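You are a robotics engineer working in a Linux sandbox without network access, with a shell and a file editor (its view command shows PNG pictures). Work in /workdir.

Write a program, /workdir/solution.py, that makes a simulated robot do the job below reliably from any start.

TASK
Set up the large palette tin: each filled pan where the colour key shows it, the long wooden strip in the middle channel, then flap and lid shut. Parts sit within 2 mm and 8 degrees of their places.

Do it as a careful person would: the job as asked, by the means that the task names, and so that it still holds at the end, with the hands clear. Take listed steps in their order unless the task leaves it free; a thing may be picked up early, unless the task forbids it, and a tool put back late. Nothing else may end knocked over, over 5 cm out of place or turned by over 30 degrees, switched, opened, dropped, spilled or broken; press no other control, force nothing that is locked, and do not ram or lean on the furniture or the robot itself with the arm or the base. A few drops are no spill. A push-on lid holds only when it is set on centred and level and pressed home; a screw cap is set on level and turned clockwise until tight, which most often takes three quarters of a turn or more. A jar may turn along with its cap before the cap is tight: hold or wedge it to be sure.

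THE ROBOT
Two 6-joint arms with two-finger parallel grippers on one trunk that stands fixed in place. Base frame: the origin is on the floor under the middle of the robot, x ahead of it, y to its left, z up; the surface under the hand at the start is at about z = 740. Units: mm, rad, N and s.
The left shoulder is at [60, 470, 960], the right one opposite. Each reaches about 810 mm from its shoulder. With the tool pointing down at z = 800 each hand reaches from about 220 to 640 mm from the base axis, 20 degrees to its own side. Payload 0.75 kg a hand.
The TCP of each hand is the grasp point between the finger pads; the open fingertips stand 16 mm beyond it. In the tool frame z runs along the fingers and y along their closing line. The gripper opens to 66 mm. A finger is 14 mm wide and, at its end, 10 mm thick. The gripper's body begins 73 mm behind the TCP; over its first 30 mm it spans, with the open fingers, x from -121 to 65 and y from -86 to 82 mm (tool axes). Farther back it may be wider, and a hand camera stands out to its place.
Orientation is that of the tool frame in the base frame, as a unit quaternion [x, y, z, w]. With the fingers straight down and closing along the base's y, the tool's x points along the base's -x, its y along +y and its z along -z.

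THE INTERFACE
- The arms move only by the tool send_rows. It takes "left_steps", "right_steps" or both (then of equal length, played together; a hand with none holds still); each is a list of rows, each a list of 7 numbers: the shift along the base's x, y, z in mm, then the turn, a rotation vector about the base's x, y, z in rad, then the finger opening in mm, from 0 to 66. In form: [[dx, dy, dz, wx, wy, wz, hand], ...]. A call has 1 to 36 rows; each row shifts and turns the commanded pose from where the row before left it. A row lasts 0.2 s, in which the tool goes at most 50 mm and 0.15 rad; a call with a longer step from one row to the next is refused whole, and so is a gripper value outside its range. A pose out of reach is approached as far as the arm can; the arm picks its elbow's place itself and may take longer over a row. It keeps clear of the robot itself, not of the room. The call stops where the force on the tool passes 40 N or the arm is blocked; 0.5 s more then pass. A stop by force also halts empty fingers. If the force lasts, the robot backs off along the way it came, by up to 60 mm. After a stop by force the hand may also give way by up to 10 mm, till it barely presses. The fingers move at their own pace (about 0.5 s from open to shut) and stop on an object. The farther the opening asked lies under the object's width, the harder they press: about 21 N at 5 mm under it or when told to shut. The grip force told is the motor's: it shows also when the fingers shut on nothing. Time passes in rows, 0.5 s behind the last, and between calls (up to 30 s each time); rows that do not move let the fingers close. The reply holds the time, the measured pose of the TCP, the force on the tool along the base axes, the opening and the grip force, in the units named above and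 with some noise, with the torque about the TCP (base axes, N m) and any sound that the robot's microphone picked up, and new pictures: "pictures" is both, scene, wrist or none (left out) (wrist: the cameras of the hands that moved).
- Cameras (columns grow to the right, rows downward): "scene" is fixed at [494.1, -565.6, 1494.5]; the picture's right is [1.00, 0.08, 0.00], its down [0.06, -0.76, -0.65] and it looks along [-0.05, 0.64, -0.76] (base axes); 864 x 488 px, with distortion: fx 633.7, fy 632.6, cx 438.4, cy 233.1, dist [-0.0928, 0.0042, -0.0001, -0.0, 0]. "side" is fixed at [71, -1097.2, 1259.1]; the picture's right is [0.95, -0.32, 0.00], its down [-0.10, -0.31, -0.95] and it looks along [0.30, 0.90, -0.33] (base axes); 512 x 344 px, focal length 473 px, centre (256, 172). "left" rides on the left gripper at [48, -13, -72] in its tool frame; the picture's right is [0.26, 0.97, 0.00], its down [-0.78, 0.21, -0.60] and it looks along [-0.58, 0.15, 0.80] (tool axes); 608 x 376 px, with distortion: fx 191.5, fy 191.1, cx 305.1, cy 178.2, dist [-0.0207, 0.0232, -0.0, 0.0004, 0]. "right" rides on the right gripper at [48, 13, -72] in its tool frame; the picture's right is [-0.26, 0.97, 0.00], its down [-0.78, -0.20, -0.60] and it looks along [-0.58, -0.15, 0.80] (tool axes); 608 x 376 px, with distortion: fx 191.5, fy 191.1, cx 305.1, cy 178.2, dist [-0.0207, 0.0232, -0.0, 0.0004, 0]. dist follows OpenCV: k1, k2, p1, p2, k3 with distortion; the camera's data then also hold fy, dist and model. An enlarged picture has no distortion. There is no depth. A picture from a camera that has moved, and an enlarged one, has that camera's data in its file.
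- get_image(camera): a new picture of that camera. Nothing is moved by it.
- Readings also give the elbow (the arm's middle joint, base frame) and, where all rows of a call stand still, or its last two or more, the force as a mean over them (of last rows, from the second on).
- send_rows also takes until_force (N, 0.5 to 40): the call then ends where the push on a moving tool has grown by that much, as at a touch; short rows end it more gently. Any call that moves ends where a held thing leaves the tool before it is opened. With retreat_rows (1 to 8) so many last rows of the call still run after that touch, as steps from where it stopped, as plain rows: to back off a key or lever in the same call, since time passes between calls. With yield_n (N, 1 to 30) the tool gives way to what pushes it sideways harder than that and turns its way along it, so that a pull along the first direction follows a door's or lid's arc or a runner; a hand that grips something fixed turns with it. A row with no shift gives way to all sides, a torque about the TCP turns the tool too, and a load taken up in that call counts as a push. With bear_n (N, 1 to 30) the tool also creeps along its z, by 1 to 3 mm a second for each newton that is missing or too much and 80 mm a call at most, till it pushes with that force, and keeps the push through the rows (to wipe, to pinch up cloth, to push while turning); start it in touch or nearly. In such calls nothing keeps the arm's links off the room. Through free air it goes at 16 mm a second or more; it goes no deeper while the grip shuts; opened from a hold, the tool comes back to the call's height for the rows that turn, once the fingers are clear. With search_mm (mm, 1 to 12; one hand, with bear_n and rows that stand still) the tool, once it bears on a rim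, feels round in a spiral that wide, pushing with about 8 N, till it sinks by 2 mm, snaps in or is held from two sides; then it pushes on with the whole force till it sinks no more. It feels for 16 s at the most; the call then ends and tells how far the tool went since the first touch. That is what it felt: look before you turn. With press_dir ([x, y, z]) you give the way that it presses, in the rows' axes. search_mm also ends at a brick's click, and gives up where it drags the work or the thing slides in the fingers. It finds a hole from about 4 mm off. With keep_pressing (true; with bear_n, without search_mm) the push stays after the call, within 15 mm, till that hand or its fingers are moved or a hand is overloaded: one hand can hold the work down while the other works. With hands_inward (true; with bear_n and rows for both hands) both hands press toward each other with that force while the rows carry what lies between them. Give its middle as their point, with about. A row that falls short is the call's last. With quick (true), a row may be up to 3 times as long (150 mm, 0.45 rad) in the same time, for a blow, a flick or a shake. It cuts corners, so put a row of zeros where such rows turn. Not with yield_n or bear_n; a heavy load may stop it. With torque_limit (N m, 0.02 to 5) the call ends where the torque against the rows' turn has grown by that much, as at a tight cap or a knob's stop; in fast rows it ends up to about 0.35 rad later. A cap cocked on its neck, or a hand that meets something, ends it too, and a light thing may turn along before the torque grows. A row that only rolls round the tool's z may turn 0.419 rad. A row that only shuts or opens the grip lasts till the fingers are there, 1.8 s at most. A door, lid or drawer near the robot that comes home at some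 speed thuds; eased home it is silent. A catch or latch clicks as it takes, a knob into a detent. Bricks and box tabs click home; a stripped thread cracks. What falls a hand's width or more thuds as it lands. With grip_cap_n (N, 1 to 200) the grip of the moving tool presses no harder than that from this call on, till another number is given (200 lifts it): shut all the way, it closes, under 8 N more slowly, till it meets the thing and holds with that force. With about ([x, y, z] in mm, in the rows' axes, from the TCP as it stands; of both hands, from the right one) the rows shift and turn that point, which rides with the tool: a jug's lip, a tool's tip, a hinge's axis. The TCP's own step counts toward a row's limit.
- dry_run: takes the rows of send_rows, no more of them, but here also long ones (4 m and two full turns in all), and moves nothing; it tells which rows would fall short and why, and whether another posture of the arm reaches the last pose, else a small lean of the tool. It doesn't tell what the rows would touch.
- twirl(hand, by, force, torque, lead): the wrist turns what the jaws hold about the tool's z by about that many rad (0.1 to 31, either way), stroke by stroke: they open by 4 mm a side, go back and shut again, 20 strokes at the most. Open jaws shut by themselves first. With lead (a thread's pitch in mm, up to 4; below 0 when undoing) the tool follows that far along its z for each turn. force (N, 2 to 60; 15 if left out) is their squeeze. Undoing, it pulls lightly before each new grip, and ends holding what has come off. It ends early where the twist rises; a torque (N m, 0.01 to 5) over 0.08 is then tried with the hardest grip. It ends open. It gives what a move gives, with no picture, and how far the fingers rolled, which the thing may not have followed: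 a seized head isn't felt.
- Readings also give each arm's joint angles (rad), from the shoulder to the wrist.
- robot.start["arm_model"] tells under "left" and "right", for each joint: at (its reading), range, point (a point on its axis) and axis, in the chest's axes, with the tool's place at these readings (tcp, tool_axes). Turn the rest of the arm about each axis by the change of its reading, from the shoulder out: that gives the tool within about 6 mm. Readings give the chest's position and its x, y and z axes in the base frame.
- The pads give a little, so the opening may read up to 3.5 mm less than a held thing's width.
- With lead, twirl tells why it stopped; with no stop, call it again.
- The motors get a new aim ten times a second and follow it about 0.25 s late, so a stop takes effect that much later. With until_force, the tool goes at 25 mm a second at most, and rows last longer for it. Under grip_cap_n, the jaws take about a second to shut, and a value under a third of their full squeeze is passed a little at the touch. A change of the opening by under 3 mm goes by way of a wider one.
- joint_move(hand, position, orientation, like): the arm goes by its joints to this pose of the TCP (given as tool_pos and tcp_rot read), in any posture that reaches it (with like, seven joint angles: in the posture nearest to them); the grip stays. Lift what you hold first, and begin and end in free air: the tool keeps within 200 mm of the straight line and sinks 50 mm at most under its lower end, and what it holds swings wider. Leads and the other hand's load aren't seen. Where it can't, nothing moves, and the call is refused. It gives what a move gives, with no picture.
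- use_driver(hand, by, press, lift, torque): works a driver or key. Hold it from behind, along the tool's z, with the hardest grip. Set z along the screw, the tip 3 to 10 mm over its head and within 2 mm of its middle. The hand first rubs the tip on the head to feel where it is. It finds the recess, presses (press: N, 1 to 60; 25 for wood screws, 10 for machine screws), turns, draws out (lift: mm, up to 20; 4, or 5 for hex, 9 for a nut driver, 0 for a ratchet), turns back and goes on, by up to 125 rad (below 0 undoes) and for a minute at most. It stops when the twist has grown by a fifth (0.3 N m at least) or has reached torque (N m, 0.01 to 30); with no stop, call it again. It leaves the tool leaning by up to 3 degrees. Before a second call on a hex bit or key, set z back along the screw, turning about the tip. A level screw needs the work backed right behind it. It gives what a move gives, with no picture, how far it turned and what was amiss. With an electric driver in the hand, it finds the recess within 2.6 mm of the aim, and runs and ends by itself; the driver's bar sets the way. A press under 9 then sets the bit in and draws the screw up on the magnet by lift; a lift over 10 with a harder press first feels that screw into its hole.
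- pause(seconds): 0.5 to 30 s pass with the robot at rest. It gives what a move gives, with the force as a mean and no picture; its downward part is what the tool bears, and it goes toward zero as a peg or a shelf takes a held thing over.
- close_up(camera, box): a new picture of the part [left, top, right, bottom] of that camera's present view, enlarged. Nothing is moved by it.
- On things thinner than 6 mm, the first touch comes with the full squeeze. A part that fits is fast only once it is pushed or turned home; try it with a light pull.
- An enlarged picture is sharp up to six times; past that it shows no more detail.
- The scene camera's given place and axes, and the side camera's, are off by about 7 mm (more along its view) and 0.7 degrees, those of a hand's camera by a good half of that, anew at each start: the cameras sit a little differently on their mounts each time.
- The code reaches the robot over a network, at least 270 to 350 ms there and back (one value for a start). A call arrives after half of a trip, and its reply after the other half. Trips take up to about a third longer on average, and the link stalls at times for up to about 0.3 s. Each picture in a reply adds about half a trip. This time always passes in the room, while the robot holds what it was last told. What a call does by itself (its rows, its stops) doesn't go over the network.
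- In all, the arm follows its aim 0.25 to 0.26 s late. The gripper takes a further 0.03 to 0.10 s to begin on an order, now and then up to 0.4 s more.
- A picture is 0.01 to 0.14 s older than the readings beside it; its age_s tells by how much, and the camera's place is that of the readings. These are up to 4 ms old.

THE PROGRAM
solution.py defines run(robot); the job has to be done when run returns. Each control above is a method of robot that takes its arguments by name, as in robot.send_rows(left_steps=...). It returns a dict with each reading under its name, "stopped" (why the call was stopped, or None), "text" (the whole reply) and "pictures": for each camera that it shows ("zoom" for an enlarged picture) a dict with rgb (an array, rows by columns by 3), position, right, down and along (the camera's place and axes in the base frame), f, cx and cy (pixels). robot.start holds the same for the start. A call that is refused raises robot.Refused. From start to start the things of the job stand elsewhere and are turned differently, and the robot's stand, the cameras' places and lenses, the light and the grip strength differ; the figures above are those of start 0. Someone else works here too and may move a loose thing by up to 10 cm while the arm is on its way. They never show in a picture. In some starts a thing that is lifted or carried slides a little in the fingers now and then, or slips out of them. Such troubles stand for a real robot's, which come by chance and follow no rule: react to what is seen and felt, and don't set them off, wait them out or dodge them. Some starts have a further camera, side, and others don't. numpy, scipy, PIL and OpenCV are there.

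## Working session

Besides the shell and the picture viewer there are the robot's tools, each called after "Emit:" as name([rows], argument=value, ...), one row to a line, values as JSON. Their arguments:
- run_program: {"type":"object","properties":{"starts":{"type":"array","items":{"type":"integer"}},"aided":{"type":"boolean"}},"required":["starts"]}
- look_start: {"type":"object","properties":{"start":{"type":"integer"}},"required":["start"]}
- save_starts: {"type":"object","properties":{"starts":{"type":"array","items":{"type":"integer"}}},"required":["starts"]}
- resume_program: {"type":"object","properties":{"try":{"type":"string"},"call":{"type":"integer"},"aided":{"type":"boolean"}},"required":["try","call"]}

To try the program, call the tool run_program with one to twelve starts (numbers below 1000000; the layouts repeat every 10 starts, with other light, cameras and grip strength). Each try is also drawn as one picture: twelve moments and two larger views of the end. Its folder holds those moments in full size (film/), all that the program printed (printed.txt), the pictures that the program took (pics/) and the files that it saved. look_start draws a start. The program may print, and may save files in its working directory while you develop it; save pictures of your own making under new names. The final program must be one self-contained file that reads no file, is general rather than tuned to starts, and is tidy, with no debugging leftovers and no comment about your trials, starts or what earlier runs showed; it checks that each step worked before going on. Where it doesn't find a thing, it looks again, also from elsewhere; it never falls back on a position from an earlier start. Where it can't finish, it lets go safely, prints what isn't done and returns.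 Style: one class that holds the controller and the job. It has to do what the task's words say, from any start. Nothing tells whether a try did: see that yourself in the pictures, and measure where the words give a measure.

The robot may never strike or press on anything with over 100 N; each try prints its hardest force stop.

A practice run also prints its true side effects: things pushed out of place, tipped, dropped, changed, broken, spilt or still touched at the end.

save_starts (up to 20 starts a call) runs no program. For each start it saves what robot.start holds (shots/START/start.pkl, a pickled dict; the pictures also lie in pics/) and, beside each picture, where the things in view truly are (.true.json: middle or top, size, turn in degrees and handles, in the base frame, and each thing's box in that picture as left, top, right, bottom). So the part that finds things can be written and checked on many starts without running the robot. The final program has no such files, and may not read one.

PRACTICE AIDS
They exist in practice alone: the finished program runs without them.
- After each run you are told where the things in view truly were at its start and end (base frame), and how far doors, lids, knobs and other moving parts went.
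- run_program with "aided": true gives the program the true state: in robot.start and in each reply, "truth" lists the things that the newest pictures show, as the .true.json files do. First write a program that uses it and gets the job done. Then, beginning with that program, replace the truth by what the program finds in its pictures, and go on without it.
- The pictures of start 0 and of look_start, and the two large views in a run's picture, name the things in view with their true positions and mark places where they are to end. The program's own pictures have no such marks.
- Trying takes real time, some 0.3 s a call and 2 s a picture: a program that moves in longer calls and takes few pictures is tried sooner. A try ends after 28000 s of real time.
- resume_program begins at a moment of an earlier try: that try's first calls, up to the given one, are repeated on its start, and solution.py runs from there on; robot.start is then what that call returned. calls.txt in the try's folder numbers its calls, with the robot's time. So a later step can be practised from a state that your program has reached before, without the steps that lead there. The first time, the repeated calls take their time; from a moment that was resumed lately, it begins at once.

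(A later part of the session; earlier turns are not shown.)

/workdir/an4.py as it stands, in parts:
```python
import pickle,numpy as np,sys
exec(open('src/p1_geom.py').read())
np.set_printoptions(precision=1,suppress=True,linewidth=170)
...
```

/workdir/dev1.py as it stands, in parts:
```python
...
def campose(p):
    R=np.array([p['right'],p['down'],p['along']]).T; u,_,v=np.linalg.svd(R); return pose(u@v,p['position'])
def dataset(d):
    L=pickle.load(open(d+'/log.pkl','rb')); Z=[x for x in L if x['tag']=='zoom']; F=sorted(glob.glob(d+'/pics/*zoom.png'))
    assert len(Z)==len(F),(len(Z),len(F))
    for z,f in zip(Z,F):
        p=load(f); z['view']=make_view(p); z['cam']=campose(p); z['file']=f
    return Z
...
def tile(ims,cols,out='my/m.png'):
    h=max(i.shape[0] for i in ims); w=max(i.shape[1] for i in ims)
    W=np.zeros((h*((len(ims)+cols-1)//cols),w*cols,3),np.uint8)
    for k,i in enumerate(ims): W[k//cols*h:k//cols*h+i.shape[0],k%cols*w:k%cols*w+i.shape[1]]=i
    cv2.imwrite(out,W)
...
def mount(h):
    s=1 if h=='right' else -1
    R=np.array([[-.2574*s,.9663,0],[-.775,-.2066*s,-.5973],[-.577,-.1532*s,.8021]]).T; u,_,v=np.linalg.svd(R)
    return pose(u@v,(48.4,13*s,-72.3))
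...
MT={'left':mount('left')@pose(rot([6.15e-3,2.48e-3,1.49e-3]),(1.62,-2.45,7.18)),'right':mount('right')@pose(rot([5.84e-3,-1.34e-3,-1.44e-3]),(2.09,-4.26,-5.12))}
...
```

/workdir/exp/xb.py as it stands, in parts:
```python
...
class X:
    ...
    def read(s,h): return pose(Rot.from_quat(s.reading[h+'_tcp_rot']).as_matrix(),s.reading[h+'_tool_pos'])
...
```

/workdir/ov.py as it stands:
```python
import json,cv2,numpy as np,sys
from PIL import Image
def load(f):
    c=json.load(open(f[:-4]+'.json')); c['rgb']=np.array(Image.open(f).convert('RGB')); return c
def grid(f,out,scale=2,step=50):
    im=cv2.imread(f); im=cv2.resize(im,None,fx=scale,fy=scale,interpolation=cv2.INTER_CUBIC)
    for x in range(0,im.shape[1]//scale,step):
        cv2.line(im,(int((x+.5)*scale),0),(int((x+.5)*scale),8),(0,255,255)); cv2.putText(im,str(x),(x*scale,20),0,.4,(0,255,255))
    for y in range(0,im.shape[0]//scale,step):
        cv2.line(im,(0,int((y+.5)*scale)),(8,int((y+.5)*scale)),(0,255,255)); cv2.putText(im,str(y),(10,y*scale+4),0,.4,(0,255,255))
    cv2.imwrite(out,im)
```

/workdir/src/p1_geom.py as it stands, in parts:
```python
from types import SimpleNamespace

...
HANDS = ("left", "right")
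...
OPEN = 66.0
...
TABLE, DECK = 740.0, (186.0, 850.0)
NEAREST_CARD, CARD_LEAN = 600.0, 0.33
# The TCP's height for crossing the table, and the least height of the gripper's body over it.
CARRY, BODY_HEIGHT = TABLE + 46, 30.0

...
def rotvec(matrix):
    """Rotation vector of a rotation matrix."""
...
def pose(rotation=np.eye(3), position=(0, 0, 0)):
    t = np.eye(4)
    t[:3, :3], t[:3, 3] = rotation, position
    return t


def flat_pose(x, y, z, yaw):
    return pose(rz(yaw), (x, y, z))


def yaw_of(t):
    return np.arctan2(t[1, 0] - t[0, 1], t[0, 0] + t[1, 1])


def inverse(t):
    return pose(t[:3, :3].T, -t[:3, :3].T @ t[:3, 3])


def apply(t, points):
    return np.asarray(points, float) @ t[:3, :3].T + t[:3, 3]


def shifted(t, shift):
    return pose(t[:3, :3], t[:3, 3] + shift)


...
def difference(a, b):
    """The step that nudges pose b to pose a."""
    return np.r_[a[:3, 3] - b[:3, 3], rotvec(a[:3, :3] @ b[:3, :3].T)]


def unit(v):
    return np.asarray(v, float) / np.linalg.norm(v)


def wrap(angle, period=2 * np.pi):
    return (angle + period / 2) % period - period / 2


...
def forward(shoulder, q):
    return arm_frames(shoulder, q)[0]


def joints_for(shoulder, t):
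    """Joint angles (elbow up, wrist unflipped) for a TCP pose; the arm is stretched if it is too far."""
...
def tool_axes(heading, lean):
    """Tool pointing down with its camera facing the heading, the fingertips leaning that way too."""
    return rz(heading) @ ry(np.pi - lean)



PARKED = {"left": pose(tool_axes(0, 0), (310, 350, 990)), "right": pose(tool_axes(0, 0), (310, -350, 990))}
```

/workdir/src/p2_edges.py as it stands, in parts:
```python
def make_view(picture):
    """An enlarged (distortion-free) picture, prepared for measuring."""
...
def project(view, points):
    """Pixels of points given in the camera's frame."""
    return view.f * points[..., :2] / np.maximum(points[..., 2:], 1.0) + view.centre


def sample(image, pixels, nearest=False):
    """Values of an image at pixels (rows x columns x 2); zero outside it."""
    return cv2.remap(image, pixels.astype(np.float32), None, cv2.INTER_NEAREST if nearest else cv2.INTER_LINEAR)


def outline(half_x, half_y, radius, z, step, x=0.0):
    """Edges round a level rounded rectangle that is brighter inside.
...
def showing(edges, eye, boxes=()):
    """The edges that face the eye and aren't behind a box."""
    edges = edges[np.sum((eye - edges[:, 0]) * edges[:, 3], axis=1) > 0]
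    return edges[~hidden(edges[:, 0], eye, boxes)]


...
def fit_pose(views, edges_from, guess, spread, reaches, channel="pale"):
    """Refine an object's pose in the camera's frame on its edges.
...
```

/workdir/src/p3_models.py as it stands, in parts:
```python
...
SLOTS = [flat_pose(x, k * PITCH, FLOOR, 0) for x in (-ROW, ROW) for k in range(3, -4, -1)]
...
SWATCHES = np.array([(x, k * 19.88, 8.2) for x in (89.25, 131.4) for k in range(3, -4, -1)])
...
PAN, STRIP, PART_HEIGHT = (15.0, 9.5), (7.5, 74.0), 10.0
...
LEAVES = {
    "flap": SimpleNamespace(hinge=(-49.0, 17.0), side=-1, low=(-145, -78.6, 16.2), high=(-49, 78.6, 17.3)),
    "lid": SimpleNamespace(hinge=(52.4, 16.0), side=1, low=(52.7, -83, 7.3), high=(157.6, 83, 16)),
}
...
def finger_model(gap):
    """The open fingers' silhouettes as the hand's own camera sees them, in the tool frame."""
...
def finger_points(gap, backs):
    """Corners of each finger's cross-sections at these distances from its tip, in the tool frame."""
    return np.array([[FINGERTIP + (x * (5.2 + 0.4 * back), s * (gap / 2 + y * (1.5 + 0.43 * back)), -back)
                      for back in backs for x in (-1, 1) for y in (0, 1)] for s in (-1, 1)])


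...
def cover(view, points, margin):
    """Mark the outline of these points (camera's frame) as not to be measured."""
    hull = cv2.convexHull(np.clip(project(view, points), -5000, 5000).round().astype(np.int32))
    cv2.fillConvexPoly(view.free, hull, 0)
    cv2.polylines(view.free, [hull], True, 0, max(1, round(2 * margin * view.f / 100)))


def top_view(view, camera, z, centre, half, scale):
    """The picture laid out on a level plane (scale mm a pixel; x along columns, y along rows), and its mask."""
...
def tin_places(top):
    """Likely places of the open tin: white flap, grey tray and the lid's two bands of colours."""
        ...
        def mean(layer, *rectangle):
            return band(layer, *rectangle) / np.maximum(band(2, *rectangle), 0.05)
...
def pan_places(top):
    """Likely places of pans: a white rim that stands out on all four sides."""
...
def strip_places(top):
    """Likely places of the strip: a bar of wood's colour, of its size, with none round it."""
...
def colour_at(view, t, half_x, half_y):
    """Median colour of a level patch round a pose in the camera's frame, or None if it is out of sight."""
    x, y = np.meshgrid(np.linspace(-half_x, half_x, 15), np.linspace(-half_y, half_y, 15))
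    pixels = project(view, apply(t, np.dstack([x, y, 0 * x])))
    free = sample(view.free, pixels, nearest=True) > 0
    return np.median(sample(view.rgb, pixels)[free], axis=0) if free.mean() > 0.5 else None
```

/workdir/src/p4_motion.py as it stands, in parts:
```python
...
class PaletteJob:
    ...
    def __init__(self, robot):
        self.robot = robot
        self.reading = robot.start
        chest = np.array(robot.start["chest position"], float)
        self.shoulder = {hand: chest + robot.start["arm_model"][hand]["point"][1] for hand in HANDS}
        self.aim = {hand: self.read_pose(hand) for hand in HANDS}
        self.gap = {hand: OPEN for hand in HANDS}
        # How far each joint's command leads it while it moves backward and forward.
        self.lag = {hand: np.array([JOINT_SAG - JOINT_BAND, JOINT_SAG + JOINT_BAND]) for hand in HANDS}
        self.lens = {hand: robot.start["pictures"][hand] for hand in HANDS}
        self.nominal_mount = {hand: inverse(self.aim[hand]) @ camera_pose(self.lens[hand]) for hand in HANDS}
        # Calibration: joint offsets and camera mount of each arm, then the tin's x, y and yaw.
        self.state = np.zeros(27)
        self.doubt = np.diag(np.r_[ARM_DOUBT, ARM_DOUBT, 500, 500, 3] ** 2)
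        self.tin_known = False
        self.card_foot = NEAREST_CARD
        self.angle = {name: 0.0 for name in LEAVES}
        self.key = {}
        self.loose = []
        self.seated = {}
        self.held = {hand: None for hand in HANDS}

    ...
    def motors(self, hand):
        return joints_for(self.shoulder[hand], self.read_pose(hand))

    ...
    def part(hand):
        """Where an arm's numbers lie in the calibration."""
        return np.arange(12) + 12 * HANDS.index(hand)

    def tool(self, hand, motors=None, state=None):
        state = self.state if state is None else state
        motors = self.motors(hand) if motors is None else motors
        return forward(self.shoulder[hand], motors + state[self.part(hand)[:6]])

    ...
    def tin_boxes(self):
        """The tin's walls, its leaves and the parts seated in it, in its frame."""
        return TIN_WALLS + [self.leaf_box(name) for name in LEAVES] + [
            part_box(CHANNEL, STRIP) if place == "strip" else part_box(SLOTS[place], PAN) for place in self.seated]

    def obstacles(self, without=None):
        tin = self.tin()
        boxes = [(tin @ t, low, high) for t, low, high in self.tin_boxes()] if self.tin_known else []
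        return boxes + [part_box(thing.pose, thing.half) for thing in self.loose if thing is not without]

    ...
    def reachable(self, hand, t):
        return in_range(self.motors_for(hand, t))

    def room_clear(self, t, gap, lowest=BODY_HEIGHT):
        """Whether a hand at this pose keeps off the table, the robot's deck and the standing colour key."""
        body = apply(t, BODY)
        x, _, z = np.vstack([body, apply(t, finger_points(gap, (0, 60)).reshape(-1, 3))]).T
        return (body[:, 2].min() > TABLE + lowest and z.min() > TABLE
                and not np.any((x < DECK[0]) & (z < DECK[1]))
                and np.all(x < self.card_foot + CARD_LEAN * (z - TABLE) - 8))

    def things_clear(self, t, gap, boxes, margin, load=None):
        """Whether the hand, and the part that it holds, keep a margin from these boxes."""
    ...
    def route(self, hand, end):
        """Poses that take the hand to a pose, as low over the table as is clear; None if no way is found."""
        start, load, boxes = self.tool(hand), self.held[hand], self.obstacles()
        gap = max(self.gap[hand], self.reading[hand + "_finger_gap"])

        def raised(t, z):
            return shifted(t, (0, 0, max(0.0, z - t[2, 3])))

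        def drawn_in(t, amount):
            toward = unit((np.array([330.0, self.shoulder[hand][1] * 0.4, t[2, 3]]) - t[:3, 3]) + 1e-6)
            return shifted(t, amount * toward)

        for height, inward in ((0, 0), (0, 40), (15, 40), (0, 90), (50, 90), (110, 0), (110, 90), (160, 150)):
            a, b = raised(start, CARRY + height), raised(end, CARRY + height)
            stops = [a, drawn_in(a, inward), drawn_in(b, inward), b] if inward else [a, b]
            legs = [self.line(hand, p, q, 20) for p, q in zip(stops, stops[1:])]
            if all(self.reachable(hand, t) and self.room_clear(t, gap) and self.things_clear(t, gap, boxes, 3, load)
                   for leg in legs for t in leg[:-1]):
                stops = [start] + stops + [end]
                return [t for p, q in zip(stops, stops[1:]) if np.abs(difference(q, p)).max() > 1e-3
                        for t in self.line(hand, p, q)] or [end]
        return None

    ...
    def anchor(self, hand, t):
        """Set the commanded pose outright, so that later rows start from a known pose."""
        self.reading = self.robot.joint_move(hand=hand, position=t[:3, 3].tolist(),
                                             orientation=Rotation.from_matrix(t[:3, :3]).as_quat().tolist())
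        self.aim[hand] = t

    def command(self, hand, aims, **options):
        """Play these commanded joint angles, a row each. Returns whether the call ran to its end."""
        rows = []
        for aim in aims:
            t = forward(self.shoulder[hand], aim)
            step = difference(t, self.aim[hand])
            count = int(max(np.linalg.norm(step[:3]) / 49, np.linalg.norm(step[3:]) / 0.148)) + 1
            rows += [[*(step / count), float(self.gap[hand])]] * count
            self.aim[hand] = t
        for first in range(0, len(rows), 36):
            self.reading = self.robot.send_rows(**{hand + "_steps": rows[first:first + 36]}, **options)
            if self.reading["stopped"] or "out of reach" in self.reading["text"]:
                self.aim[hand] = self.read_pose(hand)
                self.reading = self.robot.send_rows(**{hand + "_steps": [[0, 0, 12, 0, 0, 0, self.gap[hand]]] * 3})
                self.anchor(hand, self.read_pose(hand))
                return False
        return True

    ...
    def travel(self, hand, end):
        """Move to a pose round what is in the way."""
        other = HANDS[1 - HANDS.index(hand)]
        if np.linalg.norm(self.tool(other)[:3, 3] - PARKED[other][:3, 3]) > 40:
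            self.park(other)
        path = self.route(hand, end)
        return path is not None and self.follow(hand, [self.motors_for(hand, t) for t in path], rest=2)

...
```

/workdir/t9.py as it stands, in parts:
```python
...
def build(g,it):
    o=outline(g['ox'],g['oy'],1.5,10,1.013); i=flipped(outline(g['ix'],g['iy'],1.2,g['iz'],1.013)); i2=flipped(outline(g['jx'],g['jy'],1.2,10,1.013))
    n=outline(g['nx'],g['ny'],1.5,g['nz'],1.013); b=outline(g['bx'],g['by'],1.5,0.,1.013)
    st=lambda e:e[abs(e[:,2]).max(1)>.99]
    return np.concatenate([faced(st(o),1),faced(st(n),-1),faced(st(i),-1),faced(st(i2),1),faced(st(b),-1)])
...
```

```bash
cd /workdir; cat > t14.py <<'E'
exec(open('dev1.py').read())
np.set_printoptions(precision=3,suppress=True,linewidth=170)
L=pickle.load(open('data/d13/log.pkl','rb'))
n=0
for z in L[:62]:
    if z['tag']=='zoom':
        h=z['hand']; t=campose(z['pics']['zoom'])@inverse(mount(h))
        print('zoom ',h,t[:3,3],joints_for(z['sh'],t))
    else:
        h=z['hand']; print(z['tag'],h,z[h+'_tool_pos'],z['q'],z[h+'_joint angles'], '| other',z[('left' if h=='right' else 'right')+'_tool_pos'])
E
python3 t14.py | head -48
```

```text
move left [329.1, -56.5, 799.2] [-1.094  0.918  0.988 -0.015  1.068  0.55 ] [1.094, 0.92, 0.0, 0.984, 0.014, 1.07, -0.55] | other [329.1, -329.2, 993.6]
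grip left [329.1, -56.7, 799.2] [-1.094  0.919  0.986 -0.015  1.069  0.55 ] [1.094, 0.92, 0.0, 0.984, 0.014, 1.07, -0.55] | other [329.0, -329.3, 993.6]
zoom  left [329.591 -57.455 799.1  ] [-1.093  0.924  0.977 -0.015  1.074  0.551]
grip left [329.0, -57.0, 799.2] [-1.094  0.919  0.985 -0.017  1.068  0.552] [1.094, 0.922, 0.0, 0.983, 0.016, 1.07, -0.552] | other [328.9, -329.5, 993.6]
zoom  left [329.47  -57.726 799.141] [-1.094  0.924  0.976 -0.016  1.074  0.553]
grip left [329.0, -57.4, 799.1] [-1.094  0.921  0.982 -0.017  1.07   0.553] [1.094, 0.922, 0.0, 0.983, 0.016, 1.07, -0.553] | other [328.8, -329.6, 993.6]
zoom  left [329.38  -57.912 799.102] [-1.094  0.924  0.977 -0.017  1.073  0.555]
grip left [329.0, -58.1, 799.2] [-1.094  0.92   0.984 -0.018  1.064  0.555] [1.094, 0.922, 0.0, 0.983, 0.017, 1.066, -0.557] | other [328.7, -329.7, 993.6]
zoom  left [329.458 -58.73  798.984] [-1.094  0.925  0.975 -0.018  1.07   0.558]
grip left [328.9, -57.3, 798.5] [-1.093  0.925  0.977 -0.019  1.075  0.559] [1.094, 0.923, 0.0, 0.979, 0.016, 1.075, -0.557] | other [328.9, -329.9, 993.5]
zoom  left [329.197 -57.735 798.573] [-1.094  0.927  0.972 -0.017  1.078  0.558]
grip left [329.0, -57.7, 798.8] [-1.094  0.925  0.976 -0.016  1.075  0.557] [1.094, 0.925, 0.0, 0.976, 0.016, 1.075, -0.557] | other [328.8, -330.0, 993.5]
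zoom  left [329.322 -58.096 798.936] [-1.094  0.927  0.971 -0.017  1.078  0.558]
grip left [329.2, -58.3, 798.7] [-1.094  0.924  0.978 -0.017  1.069  0.557] [1.094, 0.925, 0.0, 0.976, 0.016, 1.073, -0.557] | other [328.8, -330.0, 993.5]
move left [339.3, 328.6, 1006.6] [-0.51  -0.177  1.949  0.068  1.304 -0.47 ] [0.511, -0.176, 0.0, 1.948, -0.068, 1.306, 0.469] | other [328.7, -330.2, 993.6]
move right [333.9, -41.3, 799.7] [ 0.978  0.653  1.501  0.084  0.846 -0.663] [0.977, 0.653, 0.0, 1.499, 0.082, 0.848, -0.661] | other [339.1, 328.9, 1006.7]
grip right [333.9, -41.1, 799.8] [ 0.978  0.653  1.5    0.084  0.846 -0.663] [0.977, 0.654, 0.0, 1.499, 0.082, 0.848, -0.661] | other [339.0, 328.9, 1006.7]
zoom  right [333.614 -40.647 799.798] [ 0.979  0.655  1.496  0.082  0.85  -0.662]
grip right [333.4, -40.9, 800.0] [ 0.978  0.654  1.496  0.087  0.853 -0.666] [0.979, 0.654, 0.0, 1.494, 0.086, 0.855, -0.665] | other [339.0, 329.1, 1006.7]
zoom  right [332.915 -40.518 799.946] [ 0.979  0.655  1.494  0.085  0.855 -0.666]
grip right [333.7, -40.7, 800.0] [ 0.979  0.656  1.493  0.082  0.854 -0.664] [0.979, 0.656, 0.0, 1.494, 0.084, 0.855, -0.665] | other [338.7, 329.1, 1006.8]
zoom  right [333.241 -40.318 800.052] [ 0.98   0.656  1.492  0.084  0.856 -0.666]
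grip right [334.0, -40.4, 800.1] [ 0.979  0.657  1.491  0.082  0.856 -0.664] [0.979, 0.656, 0.0, 1.492, 0.082, 0.855, -0.667] | other [338.6, 329.2, 1006.8]
zoom  right [333.466 -40.126 800.05 ] [ 0.98   0.656  1.491  0.082  0.856 -0.666]
grip right [334.3, -39.4, 800.2] [ 0.978  0.657  1.491  0.087  0.852 -0.671] [0.979, 0.656, 0.0, 1.492, 0.084, 0.85, -0.67] | other [338.6, 329.3, 1006.8]
zoom  right [333.598 -39.198 800.239] [ 0.98   0.656  1.491  0.085  0.851 -0.67 ]
grip right [333.4, -39.5, 800.3] [ 0.979  0.657  1.489  0.087  0.856 -0.67 ] [0.979, 0.656, 0.0, 1.491, 0.086, 0.855, -0.67] | other [338.5, 329.4, 1006.8]
zoom  right [333.113 -39.343 800.266] [ 0.98   0.657  1.49   0.086  0.856 -0.67 ]
grip right [334.0, -39.6, 800.1] [ 0.979  0.656  1.492  0.084  0.851 -0.668] [0.979, 0.658, 0.0, 1.491, 0.082, 0.853, -0.667] | other [338.4, 329.5, 1006.8]
grip right [333.4, -39.9, 800.0] [ 0.979  0.658  1.489  0.084  0.858 -0.665] [0.979, 0.658, 0.0, 1.491, 0.084, 0.857, -0.667] | other [338.3, 329.5, 1006.8]
move right [400.5, -146.3, 863.2] [ 0.77   0.5    1.526 -0.026  1.094  0.76 ] [0.771, 0.501, 0.0, 1.525, -0.028, 1.096, 0.759] | other [338.0, 329.7, 1007.0]
move right [401.3, -145.6, 861.2] [ 0.771  0.504  1.525 -0.03   1.087  0.767] [0.771, 0.506, 0.0, 1.524, -0.028, 1.089, 0.766] | other [337.9, 329.7, 1007.0]
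zoom  right [ 489.288 -506.646 1429.384] [-0.478  0.576  0.196  1.822  2.119  2.115]
zoom  right [   97.388 -1017.351  1233.279] [-1.602  1.091  0.196  2.68   2.484  2.416]
move right [401.1, -145.1, 860.8] [ 0.771  0.51   1.516 -0.026  1.098 -0.813] [0.771, 0.511, 0.0, 1.517, -0.026, 1.098, -0.812] | other [337.8, 329.9, 1007.1]
move right [401.5, -144.6, 863.1] [ 0.771  0.506  1.515 -0.026  1.1   -0.813] [0.771, 0.506, 0.0, 1.515, -0.028, 1.1, -0.812] | other [337.8, 329.9, 1007.1]
zoom  right [ 489.288 -506.646 1429.384] [-0.478  0.576  0.196  1.822  2.119  2.115]
zoom  right [   97.388 -1017.351  1233.279] [-1.602  1.091  0.196  2.68   2.484  2.416]
move right [401.9, -144.3, 865.7] [ 0.772  0.499  1.518 -0.028  1.096 -2.382] [0.771, 0.497, 0.0, 1.52, -0.028, 1.093, -2.382] | other [337.7, 330.0, 1007.2]
move right [402.2, -145.7, 862.2] [ 0.768  0.504  1.523 -0.025  1.089 -2.383] [0.768, 0.504, 0.0, 1.522, -0.024, 1.089, -2.382] | other [337.7, 330.1, 1007.2]
zoom  right [ 489.288 -506.646 1429.384] [-0.478  0.576  0.196  1.822  2.119  2.115]
zoom  right [   97.388 -1017.351  1233.279] [-1.602  1.091  0.196  2.68   2.484  2.416]
move right [402.1, -146.0, 861.7] [ 0.767  0.505  1.523 -0.023  1.089 -2.382] [0.766, 0.504, 0.0, 1.524, -0.024, 1.089, -2.382] | other [337.7, 330.1, 1007.3]
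move right [460.8, -110.0, 828.9] [ 0.713  0.736  1.227  0.057  1.1   -0.897] [0.712, 0.737, 0.0, 1.227, 0.058, 1.101, -0.899] | other [337.7, 330.2, 1007.4]
app right [462.0, -109.8, 784.8] [ 0.713  0.808  1.251  0.056  0.999 -0.901] [0.714, 0.806, 0.0, 1.253, 0.056, 0.998, -0.902] | other [337.7, 330.2, 1007.4]
app right [457.6, -111.3, 783.8] [ 0.712  0.802  1.265  0.069  1.002 -0.912] [0.712, 0.803, 0.0, 1.265, 0.07, 1.002, -0.913] | other [337.6, 330.2, 1007.5]
app right [460.1, -109.1, 785.7] [ 0.714  0.804  1.254  0.063  1.002 -0.911] [0.716, 0.805, 0.0, 1.253, 0.061, 1.004, -0.909] | other [337.9, 330.2, 1007.5]
app right [461.3, -107.3, 787.6] [ 0.715  0.802  1.253  0.063  0.996 -0.902] [0.716, 0.803, 0.0, 1.251, 0.061, 0.997, -0.902] | other [337.9, 330.2, 1007.6]
```

```bash
cd /workdir; cat > t14.py <<'E'
exec(open('dev1.py').read())
np.set_printoptions(precision=2,suppress=True,linewidth=170)
L=pickle.load(open('data/d12/log.pkl','rb'))
for h in HANDS:
    A=[];B=[];C=[]
    for z in L:
        if z['tag']=='zoom' and z['hand']==h:
            t=campose(z['pics']['zoom'])@inverse(mount(h)); r=forward(z['sh'],z['q'])
            d=difference(t,r)
            if abs(d[:3]).max()<5:
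                A.append(np.r_[d[:3],d[3:]*1000]); B.append(d[:3]@r[:3,:3]); C.append(r[:3,:3])
    A=np.array(A);B=np.array(B);C=np.array(C); print(h,len(A),A.mean(0),A.std(0),B.mean(0),B.std(0))
    J=np.concatenate([np.c_[np.eye(3),c] for c in C]); x=np.linalg.lstsq(J,A[:,:3].ravel(),rcond=None)[0]; print(x,(J@x-A[:,:3].ravel()).reshape(-1,3).std(0))
    print(A[::3,:3].T)
E
python3 t14.py | head -48
```

```text
left 36 [ 0.24 -0.63  0.02 -0.08  0.36 -1.04] [0.24 0.16 0.17 0.83 0.94 0.77] [-0.21  0.17  0.15] [0.54 0.37 0.19]
[ 0.2  -0.7  -0.18 -0.04  0.21 -0.21] [0.15 0.14 0.17]
[[ 0.03  0.05  0.14 -0.03  0.01  0.3   0.49  0.32  0.37  0.3   0.38  0.16]
 [-0.43 -0.53 -0.58 -0.27 -0.27 -0.57 -0.71 -0.66 -0.63 -0.55 -0.68 -0.79]
 [-0.08 -0.16  0.17 -0.14  0.15 -0.07  0.31  0.12  0.15  0.04 -0.29 -0.08]]
right 36 [-0.55  0.17 -0.02 -0.74  0.64  1.51] [0.19 0.18 0.18 0.87 0.81 0.86] [-0.12  0.09  0.  ] [0.38 0.48 0.2 ]
[-0.57  0.2  -0.28 -0.1  -0.11 -0.27] [0.16 0.15 0.18]
[[-0.8  -0.31 -0.52 -0.52 -0.56 -0.41 -0.38 -0.34 -0.52 -0.3  -0.72 -0.66]
 [ 0.13  0.56  0.5  -0.07  0.04  0.31  0.28  0.26 -0.2   0.03  0.06  0.09]
 [-0.2   0.35 -0.04 -0.08 -0.15  0.03  0.06  0.32  0.09  0.18 -0.31  0.35]]
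```

```bash
cd /workdir; cat > t14.py <<'E'
exec(open('dev1.py').read())
exec(open('src/p3_models.py').read())
Z=dataset('data/d12')
print([(i,z['hand'],int(z['view'].f),z['view'].rgb.shape[:2],int(z['cam'][2,3])) for i,z in enumerate(Z)][::4])
ims=[]
for i in (0,3,20,40):
    z=Z[i]; v=z['view']; m=inverse(MT[z['hand']])
    g=66
    for f in finger_points(g,(0,22,60,85)): cover(v,apply(m,f),1.5)
    im=v.rgb[...,::-1].astype(np.uint8).copy(); im[v.free==0,1]=np.minimum(im[v.free==0,1].astype(int)+60,255); ims.append(im)
tile(ims,2)
E
python3 t14.py
```

```text
[(0, 'right', 374, (378, 608), 977), (4, 'right', 374, (378, 608), 897), (8, 'right', 374, (378, 608), 846), (12, 'right', 374, (378, 608), 839), (16, 'right', 374, (378, 608), 848), (20, 'right', 374, (378, 608), 844), (24, 'right', 374, (378, 608), 839), (28, 'right', 374, (378, 608), 1009), (32, 'right', 374, (378, 608), 871), (36, 'left', 374, (378, 608), 867), (40, 'left', 374, (378, 608), 875), (44, 'left', 374, (378, 608), 923), (48, 'left', 374, (378, 608), 853), (52, 'left', 374, (378, 608), 847), (56, 'left', 374, (378, 608), 943), (60, 'left', 374, (378, 608), 846), (64, 'left', 374, (378, 608), 833), (68, 'left', 374, (378, 608), 827), (72, 'left', 1793, (486, 864), 1494)]
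```

View /workdir/my/m.png

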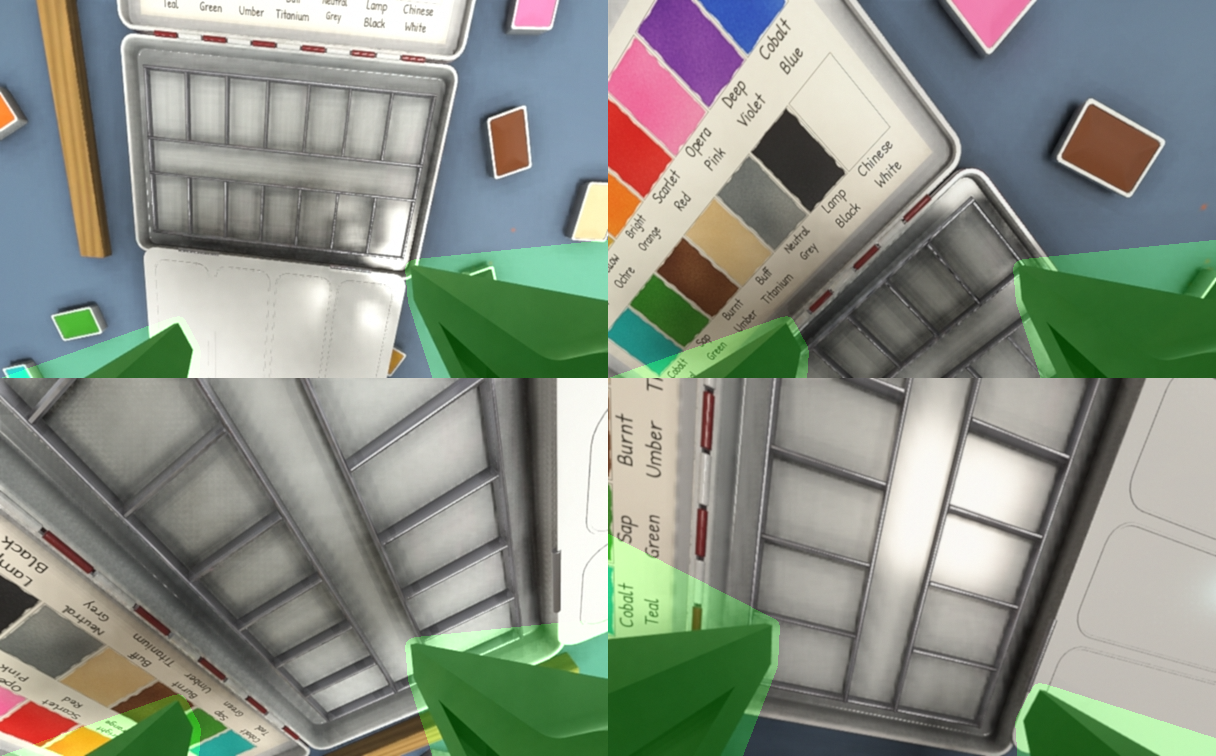

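```bash
cd /workdir; python3 - <<'E'
import re
p='src/p1_geom.py'; s=open(p).read()
s=s.replace("from types import SimpleNamespace","from itertools import product\nfrom types import SimpleNamespace")
s=s.replace("NEAREST_CARD, CARD_LEAN = 600.0, 0.33","NEAREST_CARD, CARD_LEAN = 600.0, 0.55")
s=s.replace("CARRY, BODY_HEIGHT = TABLE + 46, 30.0","CARRY, BODY_HEIGHT = TABLE + 46, 42.0")
s=s.replace("\n\n\n\nPARKED","\n\n\nPARKED")
open(p,'w').write(s)
p='src/p3_models.py'; s=open(p).read()
s=s.replace("x * (5.2 + 0.4 * back)","x * min(5.2 + 0.3 * back, 22)")
open(p,'w').write(s)
p='src/p4_motion.py'; s=open(p).read()
s=s.replace("""        self.key = {}
""","""        self.key = {}
        self.ground = np.full(GROUND.shape, np.nan)
        self.bare = np.zeros(GROUND.shape[:2], bool)
""")
open(p,'w').write(s)
E
cat >> src/p3_models.py <<'E'


def tint(colour, white):
    """A paint's colour against a white beside it, in CIE Lab with lightness weighted down."""
    return cv2.cvtColor(np.clip(0.9 * colour / white, 0, 1).astype(np.float32)[None, None],
                        cv2.COLOR_RGB2Lab)[0, 0] * (0.7, 1, 1)


def pan_tint(view, t):
    """The tint of the paint in a pan at this pose in the camera's frame, or None if it is out of sight."""
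    paint = colour_at(view, shifted(t, 9.4 * t[:3, 2]), 10.5, 5.5)
    rim = project(view, apply(t, outline(14.4, 8.9, 1.2, PART_HEIGHT, 1.0)[:, 0]))[None]
    whites = sample(view.rgb, rim)[sample(view.free, rim, nearest=True) > 0]
    if paint is None or len(whites) < 20:
        return None
    return tint(paint, whites[np.argsort(whites.min(axis=1))[len(whites) * 2 // 3:]].mean(axis=0))


def square(t, half_x, half_y):
    """The corners of a rectangle round a pose."""
    return apply(t, [(x, y, 0) for x in (-half_x, half_x) for y in (-half_y, half_y)])


# The cells of the map of the table.
GROUND = np.dstack(np.broadcast_arrays(*np.meshgrid(np.arange(150.0, 800, 4), np.arange(-600.0, 600, 4)), TABLE))
# The middle of the part of a hand's picture that the fingers leave free.
SIGHT = unit((0, -0.55, 1))
# What the calibrated arm's model still misses in the camera's place (mm) and turn (rad).
WOBBLE = np.array([0.35, 0.35, 0.35, 0.002, 0.002, 0.002])
E
cat > src/p5_seeing.py <<'E'

    # ---- Looking and calibrating ------------------------------------------------------------------

    def view_of(self, hand, points, margin=1.5):
        """An enlarged picture round these points from a hand's camera, with the fingers masked."""
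        lens, camera = self.lens[hand], self.camera(hand)
        local = apply(inverse(camera), points)
        flat = local[:, :2] / np.maximum(local[:, 2:], 20)
        off_axis = np.minimum(np.sum(flat ** 2, axis=1, keepdims=True), 2.5)
        flat *= 1 + lens["dist"][0] * off_axis + lens["dist"][1] * off_axis ** 2
        pixels, size = lens["f"] * flat + (lens["cx"], lens["cy"]), np.array(lens["rgb"].shape[1::-1])
        low, high = np.clip([pixels.min(axis=0), pixels.max(axis=0)], 0, size)
        half = size * np.clip(((high - low) / size).max() / 2, 1 / 12, 0.4)
        middle = np.clip((low + high) / 2, half, size - half)
        box = np.r_[middle - half, middle + half].round().astype(int).tolist()
        view = make_view(self.robot.close_up(camera=hand, box=box)["pictures"]["zoom"])
        view.hand, view.motors = hand, self.motors(hand)
        if margin:
            for backs in ((0, 50), (50, 80)):
                for finger in finger_points(self.reading[hand + "_finger_gap"], backs):
                    cover(view, apply(inverse(self.mount(hand)), finger), margin)
        return view

    def eye(self, view, state=None):
        """The camera's pose when the view was taken."""
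        return self.camera(view.hand, view.motors, state)

    def look_from(self, hand, point, distance, heading, lean=0.0):
        """Take a hand's camera to see a point, as nearly from this distance, heading and lean as it can."""
        options = product((1, 1.25, 1.6), (0, 0.3, -0.3, 0.6, -0.6, 1, -1, 1.6, -1.6), np.arange(-3, 6) * 0.14)
        boxes = self.obstacles()
        for far, turn, tip in sorted(options, key=lambda o: 2 * o[0] + abs(o[1]) + 1.5 * abs(o[2] - lean)):
            axes = tool_axes(heading + turn, tip)
            t = pose(axes, point - axes @ apply(self.mount(hand), far * distance * SIGHT))
            if (t[2, 3] > CARRY - 5 and self.reachable(hand, t) and self.room_clear(t, OPEN)
                    and self.things_clear(t, OPEN, boxes, 10) and self.travel(hand, t)):
                return True
        return False

    def weigh(self, measured, predict, state):
        """How a predicted pose misses a measured one, in its axes, and how that changes with the calibration."""
        def miss(numbers):
            t = inverse(measured) @ predict(numbers)
            return np.r_[t[:3, 3], rotvec(t)]
        now = miss(state)
        return now, np.array([(miss(state + 1e-5 * e) - now) / 1e-5 for e in np.eye(len(state))]).T

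    def learn(self, fit, predict, wobble):
        """Fold a fitted pose into the calibration. predict(state) gives that pose in the camera's frame."""
        turn, place = fit.pose[:3, :3].T, fit.pose[:3, 3]
        lever = np.block([[turn, turn @ np.cross(np.eye(3), place).T], [np.zeros((3, 3)), turn]]) * wobble
        noise = np.linalg.inv(fit.information / 4 + np.diag([1e-3] * 3 + [10] * 3)) + lever @ lever.T
        state = self.state
        for attempt in range(3):
            miss, slope = self.weigh(fit.pose, predict, state)
            if attempt == 0 and miss @ np.linalg.solve(slope @ self.doubt @ slope.T + noise, miss) > 30:
                self.doubt[24:, 24:] += np.diag([30.0, 30.0, 0.3]) ** 2
            gain = self.doubt @ slope.T @ np.linalg.inv(slope @ self.doubt @ slope.T + noise)
            state = self.state - gain @ (miss + slope @ (self.state - state))
        keep = np.eye(len(state)) - gain @ slope
        self.state, self.doubt = state, keep @ self.doubt @ keep.T + gain @ noise @ gain.T

    def unsure(self, view, predict):
        """The doubt (mm and rad, its own axes) in a pose that the calibration predicts."""
        _, slope = self.weigh(predict(self.state), predict, self.state)
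        return np.sqrt(np.diag(slope @ self.doubt @ slope.T))

    def find_fingers(self, hand):
        """Calibrate where the hand's camera sits, from the fingers' outlines."""
        def predict(state):
            return inverse(self.mount(hand, state))

        edges = finger_model(self.reading[hand + "_finger_gap"])
        view = self.view_of(hand, square(self.tool(hand) @ pose(position=(0, 0, 8)), 22, 50), margin=0)
        view.light = np.minimum(cv2.GaussianBlur(view.rgb.max(axis=2), (0, 0), 0.7), 120)
        spread, guess = self.unsure(view, predict) + (0.5, 0.5, 0.5, 0, 0, 0), predict(self.state)
        fits = [fit_pose([view], lambda eye: edges, guess @ pose(position=(x * spread[0], y * spread[1], 0)),
                         spread, (5, 3, 1.5, 0.7, 0.5), "light") for x, y in product((0, -1, 1), repeat=2)]
        fit = max(fits, key=lambda f: f.count)
        if fit.share > 0.6:
            self.learn(fit, predict, 0.3 * WOBBLE)
        return fit.share > 0.6

    # ---- Seeing the tin ---------------------------------------------------------------------------

    def fit_tin(self, view, guess, spread, coarse):
        """Fit the tin from a guess, on its outline over the coarse reaches and then on all its edges."""
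        lying = [name for name in LEAVES if self.angle[name] == 0]
        outer = np.concatenate([TIN_EDGES[name] for name in ["rim"] + lying])
        every, boxes = np.concatenate([outer, TIN_EDGES["inside"]]), self.tin_boxes()
        if coarse:
            guess = fit_pose([view], lambda eye: showing(outer, eye, boxes), guess, spread, coarse).pose
        return fit_pose([view], lambda eye: showing(every, eye, boxes), guess, spread, (2, 1, 0.6))

    def see_tin(self, view, search=False):
        """The tin's pose as this view gives it, or None. The calibration learns from it."""
        def predict(state):
            return inverse(self.eye(view, state)) @ self.tin(state)

        def good(fit):
            return fit.share > 0.62 and fit.count > 60

        fit, spread = None, np.array([20, 20, 20, 0.08, 0.08, 0.1])
        if self.tin_known:
            spread = np.minimum(self.unsure(view, predict), spread) + (4, 4, 0.8, 0.004, 0.004, 0.04)
            fit = self.fit_tin(view, predict(self.state), spread, ())
            if fit.share < 0.75:
                fit = max(fit, self.fit_tin(view, predict(self.state), spread, (9, 6, 4)), key=lambda f: f.count)
        if search and (fit is None or not good(fit)):
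            camera = self.eye(view)
            ray = camera[:3, :3] @ SIGHT
            top = top_view(view, camera, TABLE + 12, camera[:3, 3] + ray * (TABLE - camera[2, 3]) / ray[2], 330, 3.0)
            fits = [self.fit_tin(view, inverse(camera) @ shifted(t, (0, 0, -12)), spread + (6, 6, 0, 0, 0, 0.06),
                                 (12, 8, 5, 3)) for _, t in tin_places(top)]
            fit = max([f for f in fits if good(f) and f.count > 200], key=lambda f: f.count, default=None)
            if fit is not None:
                t = camera @ fit.pose
                self.state[24:] = t[0, 3], t[1, 3], yaw_of(t)
                self.doubt[24:, 24:] += np.diag([100.0, 100.0, 0.5]) ** 2
        if fit is None or not good(fit):
            return None
        self.tin_known = True
        self.doubt[24:, 24:] += np.diag([0.1, 0.1, 0.001]) ** 2
        self.learn(fit, predict, WOBBLE)
        return self.eye(view) @ fit.pose

    def inward(self, hand):
        """The heading from a hand's own side of the table to the other."""
        return -np.sign(self.shoulder[hand][1]) * np.pi / 2

    def find_tin(self, hand):
        """Look over the table from one place after another till the tin is found."""
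        middle = self.tin()[:3, 3] if self.tin_known else np.array([420.0, 0.0, TABLE])
        side = np.sign(self.shoulder[hand][1])
        for turn, (x, y) in product((1, 0.4), ((0, 0), (0, 100), (0, -100), (0, 200), (-60, 50), (60, -50))):
            point = middle + (x, side * y, 0)
            if self.look_from(hand, point, 350, turn * self.inward(hand)):
                view = self.view_of(hand, square(pose(position=point), 240, 150), margin=4)
                if self.see_tin(view, search=True) is not None:
                    return
        raise RuntimeError("the tin was not found")

    def calibrate(self, hand):
        """Find the arm's and its camera's true geometry by looking at the tin from all round."""
        self.find_tin(hand)
        placed_fingers, inward = self.find_fingers(hand), self.inward(hand)
        for distance, turn, lean in ((290, 0, 0.1), (250, -1, -0.3), (210, 0.5, 0.6), (190, 1, 0), (160, 1, 0.45)):
            tin = self.tin()
            if self.look_from(hand, tin[:3, 3], distance, turn * inward, lean):
                self.see_tin(self.view_of(hand, square(tin, 110, 100), margin=3), search=True)
                placed_fingers = placed_fingers or self.find_fingers(hand)
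        if not placed_fingers:
            raise RuntimeError(f"the {hand} hand's fingers could not be made out in its camera")

    def read_key(self, hand):
        """Read the colours from the key inside the lid."""
        for turn in (0, 0.4, -0.4, 1.0):
            card = self.tin() @ pose(position=SWATCHES.mean(axis=0))
            if self.look_from(hand, card[:3, 3], 270, wrap(yaw_of(card), np.pi) + turn, 0.1):
                view = self.view_of(hand, square(card, 75, 95))
                tin = self.see_tin(view)
                for place, swatch in enumerate(SWATCHES if tin is not None else ()):
                    colour, white = (colour_at(view, inverse(self.eye(view)) @ tin @ pose(position=spot), 7, 5)
                                     for spot in (swatch, swatch - (20, 0, 0)))
                    if colour is not None and white is not None:
                        self.key[place] = tint(colour, white)
            if len(self.key) == len(SLOTS):
                return
        raise RuntimeError("the colour key could not be read")

    # ---- Seeing the loose parts -------------------------------------------------------------------

    @staticmethod
    def fit_part(view, half, guess, spread, reaches, boxes=()):
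        """Fit a pan or the strip. The boxes, in its frame, hide what lies behind them."""
        if half == STRIP:
            return fit_pose([view], lambda eye: showing(STRIP_EDGES, eye, boxes), guess, spread, reaches, "warm")
        edges = np.concatenate([PAN_SHELL, PAN_PAINT])
        return fit_pose([view], lambda eye: showing(edges, eye, boxes), guess, spread, reaches)

    def parts_in(self, view, centre, half_size, scale):
        """The pans and the strip that lie on the table round a point, as this view shows them."""
        camera, tin = self.eye(view), self.tin()
        top = top_view(view, camera, TABLE + PART_HEIGHT, centre, half_size, scale)
        spread, found = (3, 3, 1.5, 0.006, 0.006, 0.12), []
        for half, places in ((PAN, pan_places(top)), (STRIP, strip_places(top))):
            for _, t in places:
                t = shifted(t, (0, 0, -PART_HEIGHT))
                boxes = [(inverse(t) @ tin @ box, low, high) for box, low, high in self.tin_boxes()]
                x, y, _ = apply(inverse(tin), t[:3, 3])
                if abs(y) < 88 and -55 < x < 163:
                    continue
                fit = self.fit_part(view, half, inverse(camera) @ t, spread, (3, 2, 1, 0.6), boxes)
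                t = camera @ fit.pose
                colour = pan_tint(view, fit.pose) if half == PAN else 0
                if fit.share > 0.6 and fit.count > 70 and colour is not None:
                    found.append(SimpleNamespace(pose=flat_pose(*t[:3, 3], yaw_of(t)), half=half, tint=colour,
                                                 count=fit.count, share=fit.share, near=np.linalg.norm(fit.pose[:3, 3])))
        return found

    def note(self, found):
        """Add what was found to the loose parts, or update the part that is known there."""
        for new in sorted(found, key=lambda thing: thing.count):
            same = [old for old in self.loose if old.half == new.half
                    and (new.half == STRIP or np.linalg.norm(old.pose[:2, 3] - new.pose[:2, 3]) < 16)]
            if same:
                vars(same[0]).update(vars(new))
            else:
                self.loose.append(SimpleNamespace(**vars(new), place="strip", hold=None, tries=0))

    def scan(self, hand, point, heading, distance=330):
        """Look at a stretch of the table, and note the parts on it and its colours."""
        if not self.look_from(hand, point, distance, heading):
            return
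        reach = distance / 330
        view = self.view_of(hand, square(flat_pose(*point, heading), 75 * reach, 130 * reach))
        self.see_tin(view)
        self.note(self.parts_in(view, point, 175 * reach, 0.7))
        pixels = project(view, apply(inverse(self.eye(view)), GROUND))
        seen = cv2.erode(sample(view.free, pixels, nearest=True), np.ones((3, 3))) > 0
        self.ground[seen] = sample(cv2.GaussianBlur(view.rgb, (0, 0), 2), pixels)[seen]

    def survey(self, shift=(0, 0)):
        """Look over all the table round the tin afresh."""
        self.loose, self.ground[:] = [], np.nan
        middle = self.tin()[1, 3]
        for hand in sorted(HANDS, key=lambda h: -np.linalg.norm(self.tool(h)[:3, 3] - PARKED[h][:3, 3])):
            side = np.sign(self.shoulder[hand][1])
            for x in (275, 385, 495, 605):
                self.scan(hand, np.array([x + shift[0], middle + side * (125 + shift[1]), TABLE]), 0.26 * side)
        self.map_table()
        self.assign()

    def map_table(self):
        """Mark where the table is bare, and find the foot of the standing key behind it."""
        shade = np.log(self.ground + 10)
        hue = shade - shade.mean(axis=2, keepdims=True)
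        x, y, _ = np.moveaxis(apply(inverse(self.tin()), GROUND), 2, 0)
        beside = (np.abs(x) < 130) & (np.abs(np.abs(y) - 130) < 35)
        self.bare = (np.linalg.norm(hue - np.nanmedian(hue[beside], axis=0), axis=2) < 0.1)
        share = self.bare[np.abs(GROUND[:, 0, 1] - self.tin()[1, 3]) < 170].mean(axis=0)
        self.card_foot = max(GROUND[0, share > 0.25, 0].max(initial=0), NEAREST_CARD - 30)

    def assign(self):
        """Give each known pan the open place whose colour on the key suits it."""
        pans = [thing for thing in self.loose + list(self.held.values()) if thing and thing.half == PAN]
        places = [place for place in self.key if place not in self.seated]
        cost = np.array([[np.linalg.norm(pan.tint - self.key[place]) for place in places] for pan in pans])
        for pan in pans:
            pan.place = None
        for row, column in zip(*linear_sum_assignment(cost.reshape(len(pans), len(places)))):
            pans[row].place = places[column]
E
cat > build.sh <<'E'
#!/bin/bash
# ./build.sh            -> final solution.py ;  ./build.sh exp/x.py -> dev build with that experiment
cd /workdir
if [ -z "$1" ]; then cat src/p[1-9]_*.py > solution.py; else cat src/p[1-9]_*.py exp/dev.py "$@" > solution.py; fi
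python3 -m py_compile solution.py && wc -l solution.py
E
chmod +x build.sh
cat > exp/dev.py <<'E'


import pickle, time as _time, traceback
np.set_printoptions(precision=1, suppress=True, linewidth=170)
LOG = []
_fit_pose = fit_pose


class Spy:
    def __init__(s, robot): s.r = robot; s.start = robot.start; s.Refused = robot.Refused; s.n = 0; s.truth = {}; s.last = None; s.take(robot.start)
    def take(s, r):
        if r.get('truth'): s.now = r['truth']
    def __getattr__(s, k):
        f = getattr(s.r, k)
        def g(**a):
            s.n += 1; r = f(**a); s.take(r); s.last = r
            if r.get('stopped') or 'out of reach' in r['text']: print('  !! call', s.n, k, r.get('stopped'), r['text'][:300].replace('\n', ' | '))
            snd = [l for l in r['text'].split('\n') if 'sound' in l.lower() or 'heard' in l.lower()]
            if snd: print('  ~ call', s.n, snd)
            return r
        return g


class Dev(PaletteJob):
    def __init__(s, robot):
        super().__init__(Spy(robot))
    def say(s, *a): print(f"[{s.reading['time']:.0f}s #{s.robot.n}]", *a)
    def view_of(s, hand, points, margin=1.5):
        v = super().view_of(hand, points, margin); v.n = s.robot.n
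        LOG.append(dict(n=v.n, hand=hand, motors=v.motors, state=s.state.copy(), gap=s.reading[hand + '_finger_gap'], angle=dict(s.angle),
                        seated=list(s.seated), held=s.held[hand] and dict(vars(s.held[hand])), truth=getattr(s.robot, 'now', None), points=np.array(points)))
        return v
    def dump(s):
        pickle.dump(dict(log=LOG, state=s.state, doubt=s.doubt, mount=s.nominal_mount, shoulder=s.shoulder, key=s.key, ground=s.ground.astype(np.float16), bare=s.bare,
                         loose=[vars(t) for t in s.loose], foot=s.card_foot), open('log.pkl', 'wb'))


def run(robot):
    job = DEV(robot)
    try: job.experiment()
    except Exception: print(traceback.format_exc()[-1500:])
    finally: job.dump()
E
cat > exp/y1.py <<'E'


class DEV(Dev):
    def fit_tin(s, view, guess, spread, coarse):
        f = super().fit_tin(view, guess, spread, coarse); s.fits.append(f'{f.share:.2f}/{f.count}'); return f
    def see_tin(s, view, search=False):
        s.fits = []; before = inverse(s.eye(view)) @ s.tin(); t0 = _time.process_time()
        t = super().see_tin(view, search)
        s.say('tin', view.hand, int(view.f), s.fits, None if t is None else (t[:3, 3] - (s.eye(view) @ before)[:3, 3]), s.state[24:] * (1, 1, 57.3), f'{_time.process_time()-t0:.1f}s')
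        return t
    def find_fingers(s, hand):
        ok = super().find_fingers(hand); s.say('fingers', hand, ok, s.state[s.part(hand)[6:]] * (1, 1, 1, 1e3, 1e3, 1e3)); return ok
    def experiment(s):
        for h in HANDS: s.anchor(h, PARKED[h])
        for h in ('left', 'right'):
            s.calibrate(h); s.say(h, s.state[s.part(h)] * np.r_[[1e3] * 6, 1, 1, 1, [1e3] * 3], np.sqrt(np.diag(s.doubt))[s.part(h)] * np.r_[[1e3] * 6, 1, 1, 1, [1e3] * 3])
        s.read_key('right')
        s.survey()
        s.say('foot', s.card_foot)
        for t in sorted(s.loose, key=lambda t: str(t.place)):
            print(t.place, t.pose[:3, 3], round(np.degrees(yaw_of(t.pose))), t.count, round(t.share, 2), t.tint, s.key.get(t.place))
E
./build.sh exp/y1.py
```

```text
1112 solution.py
```

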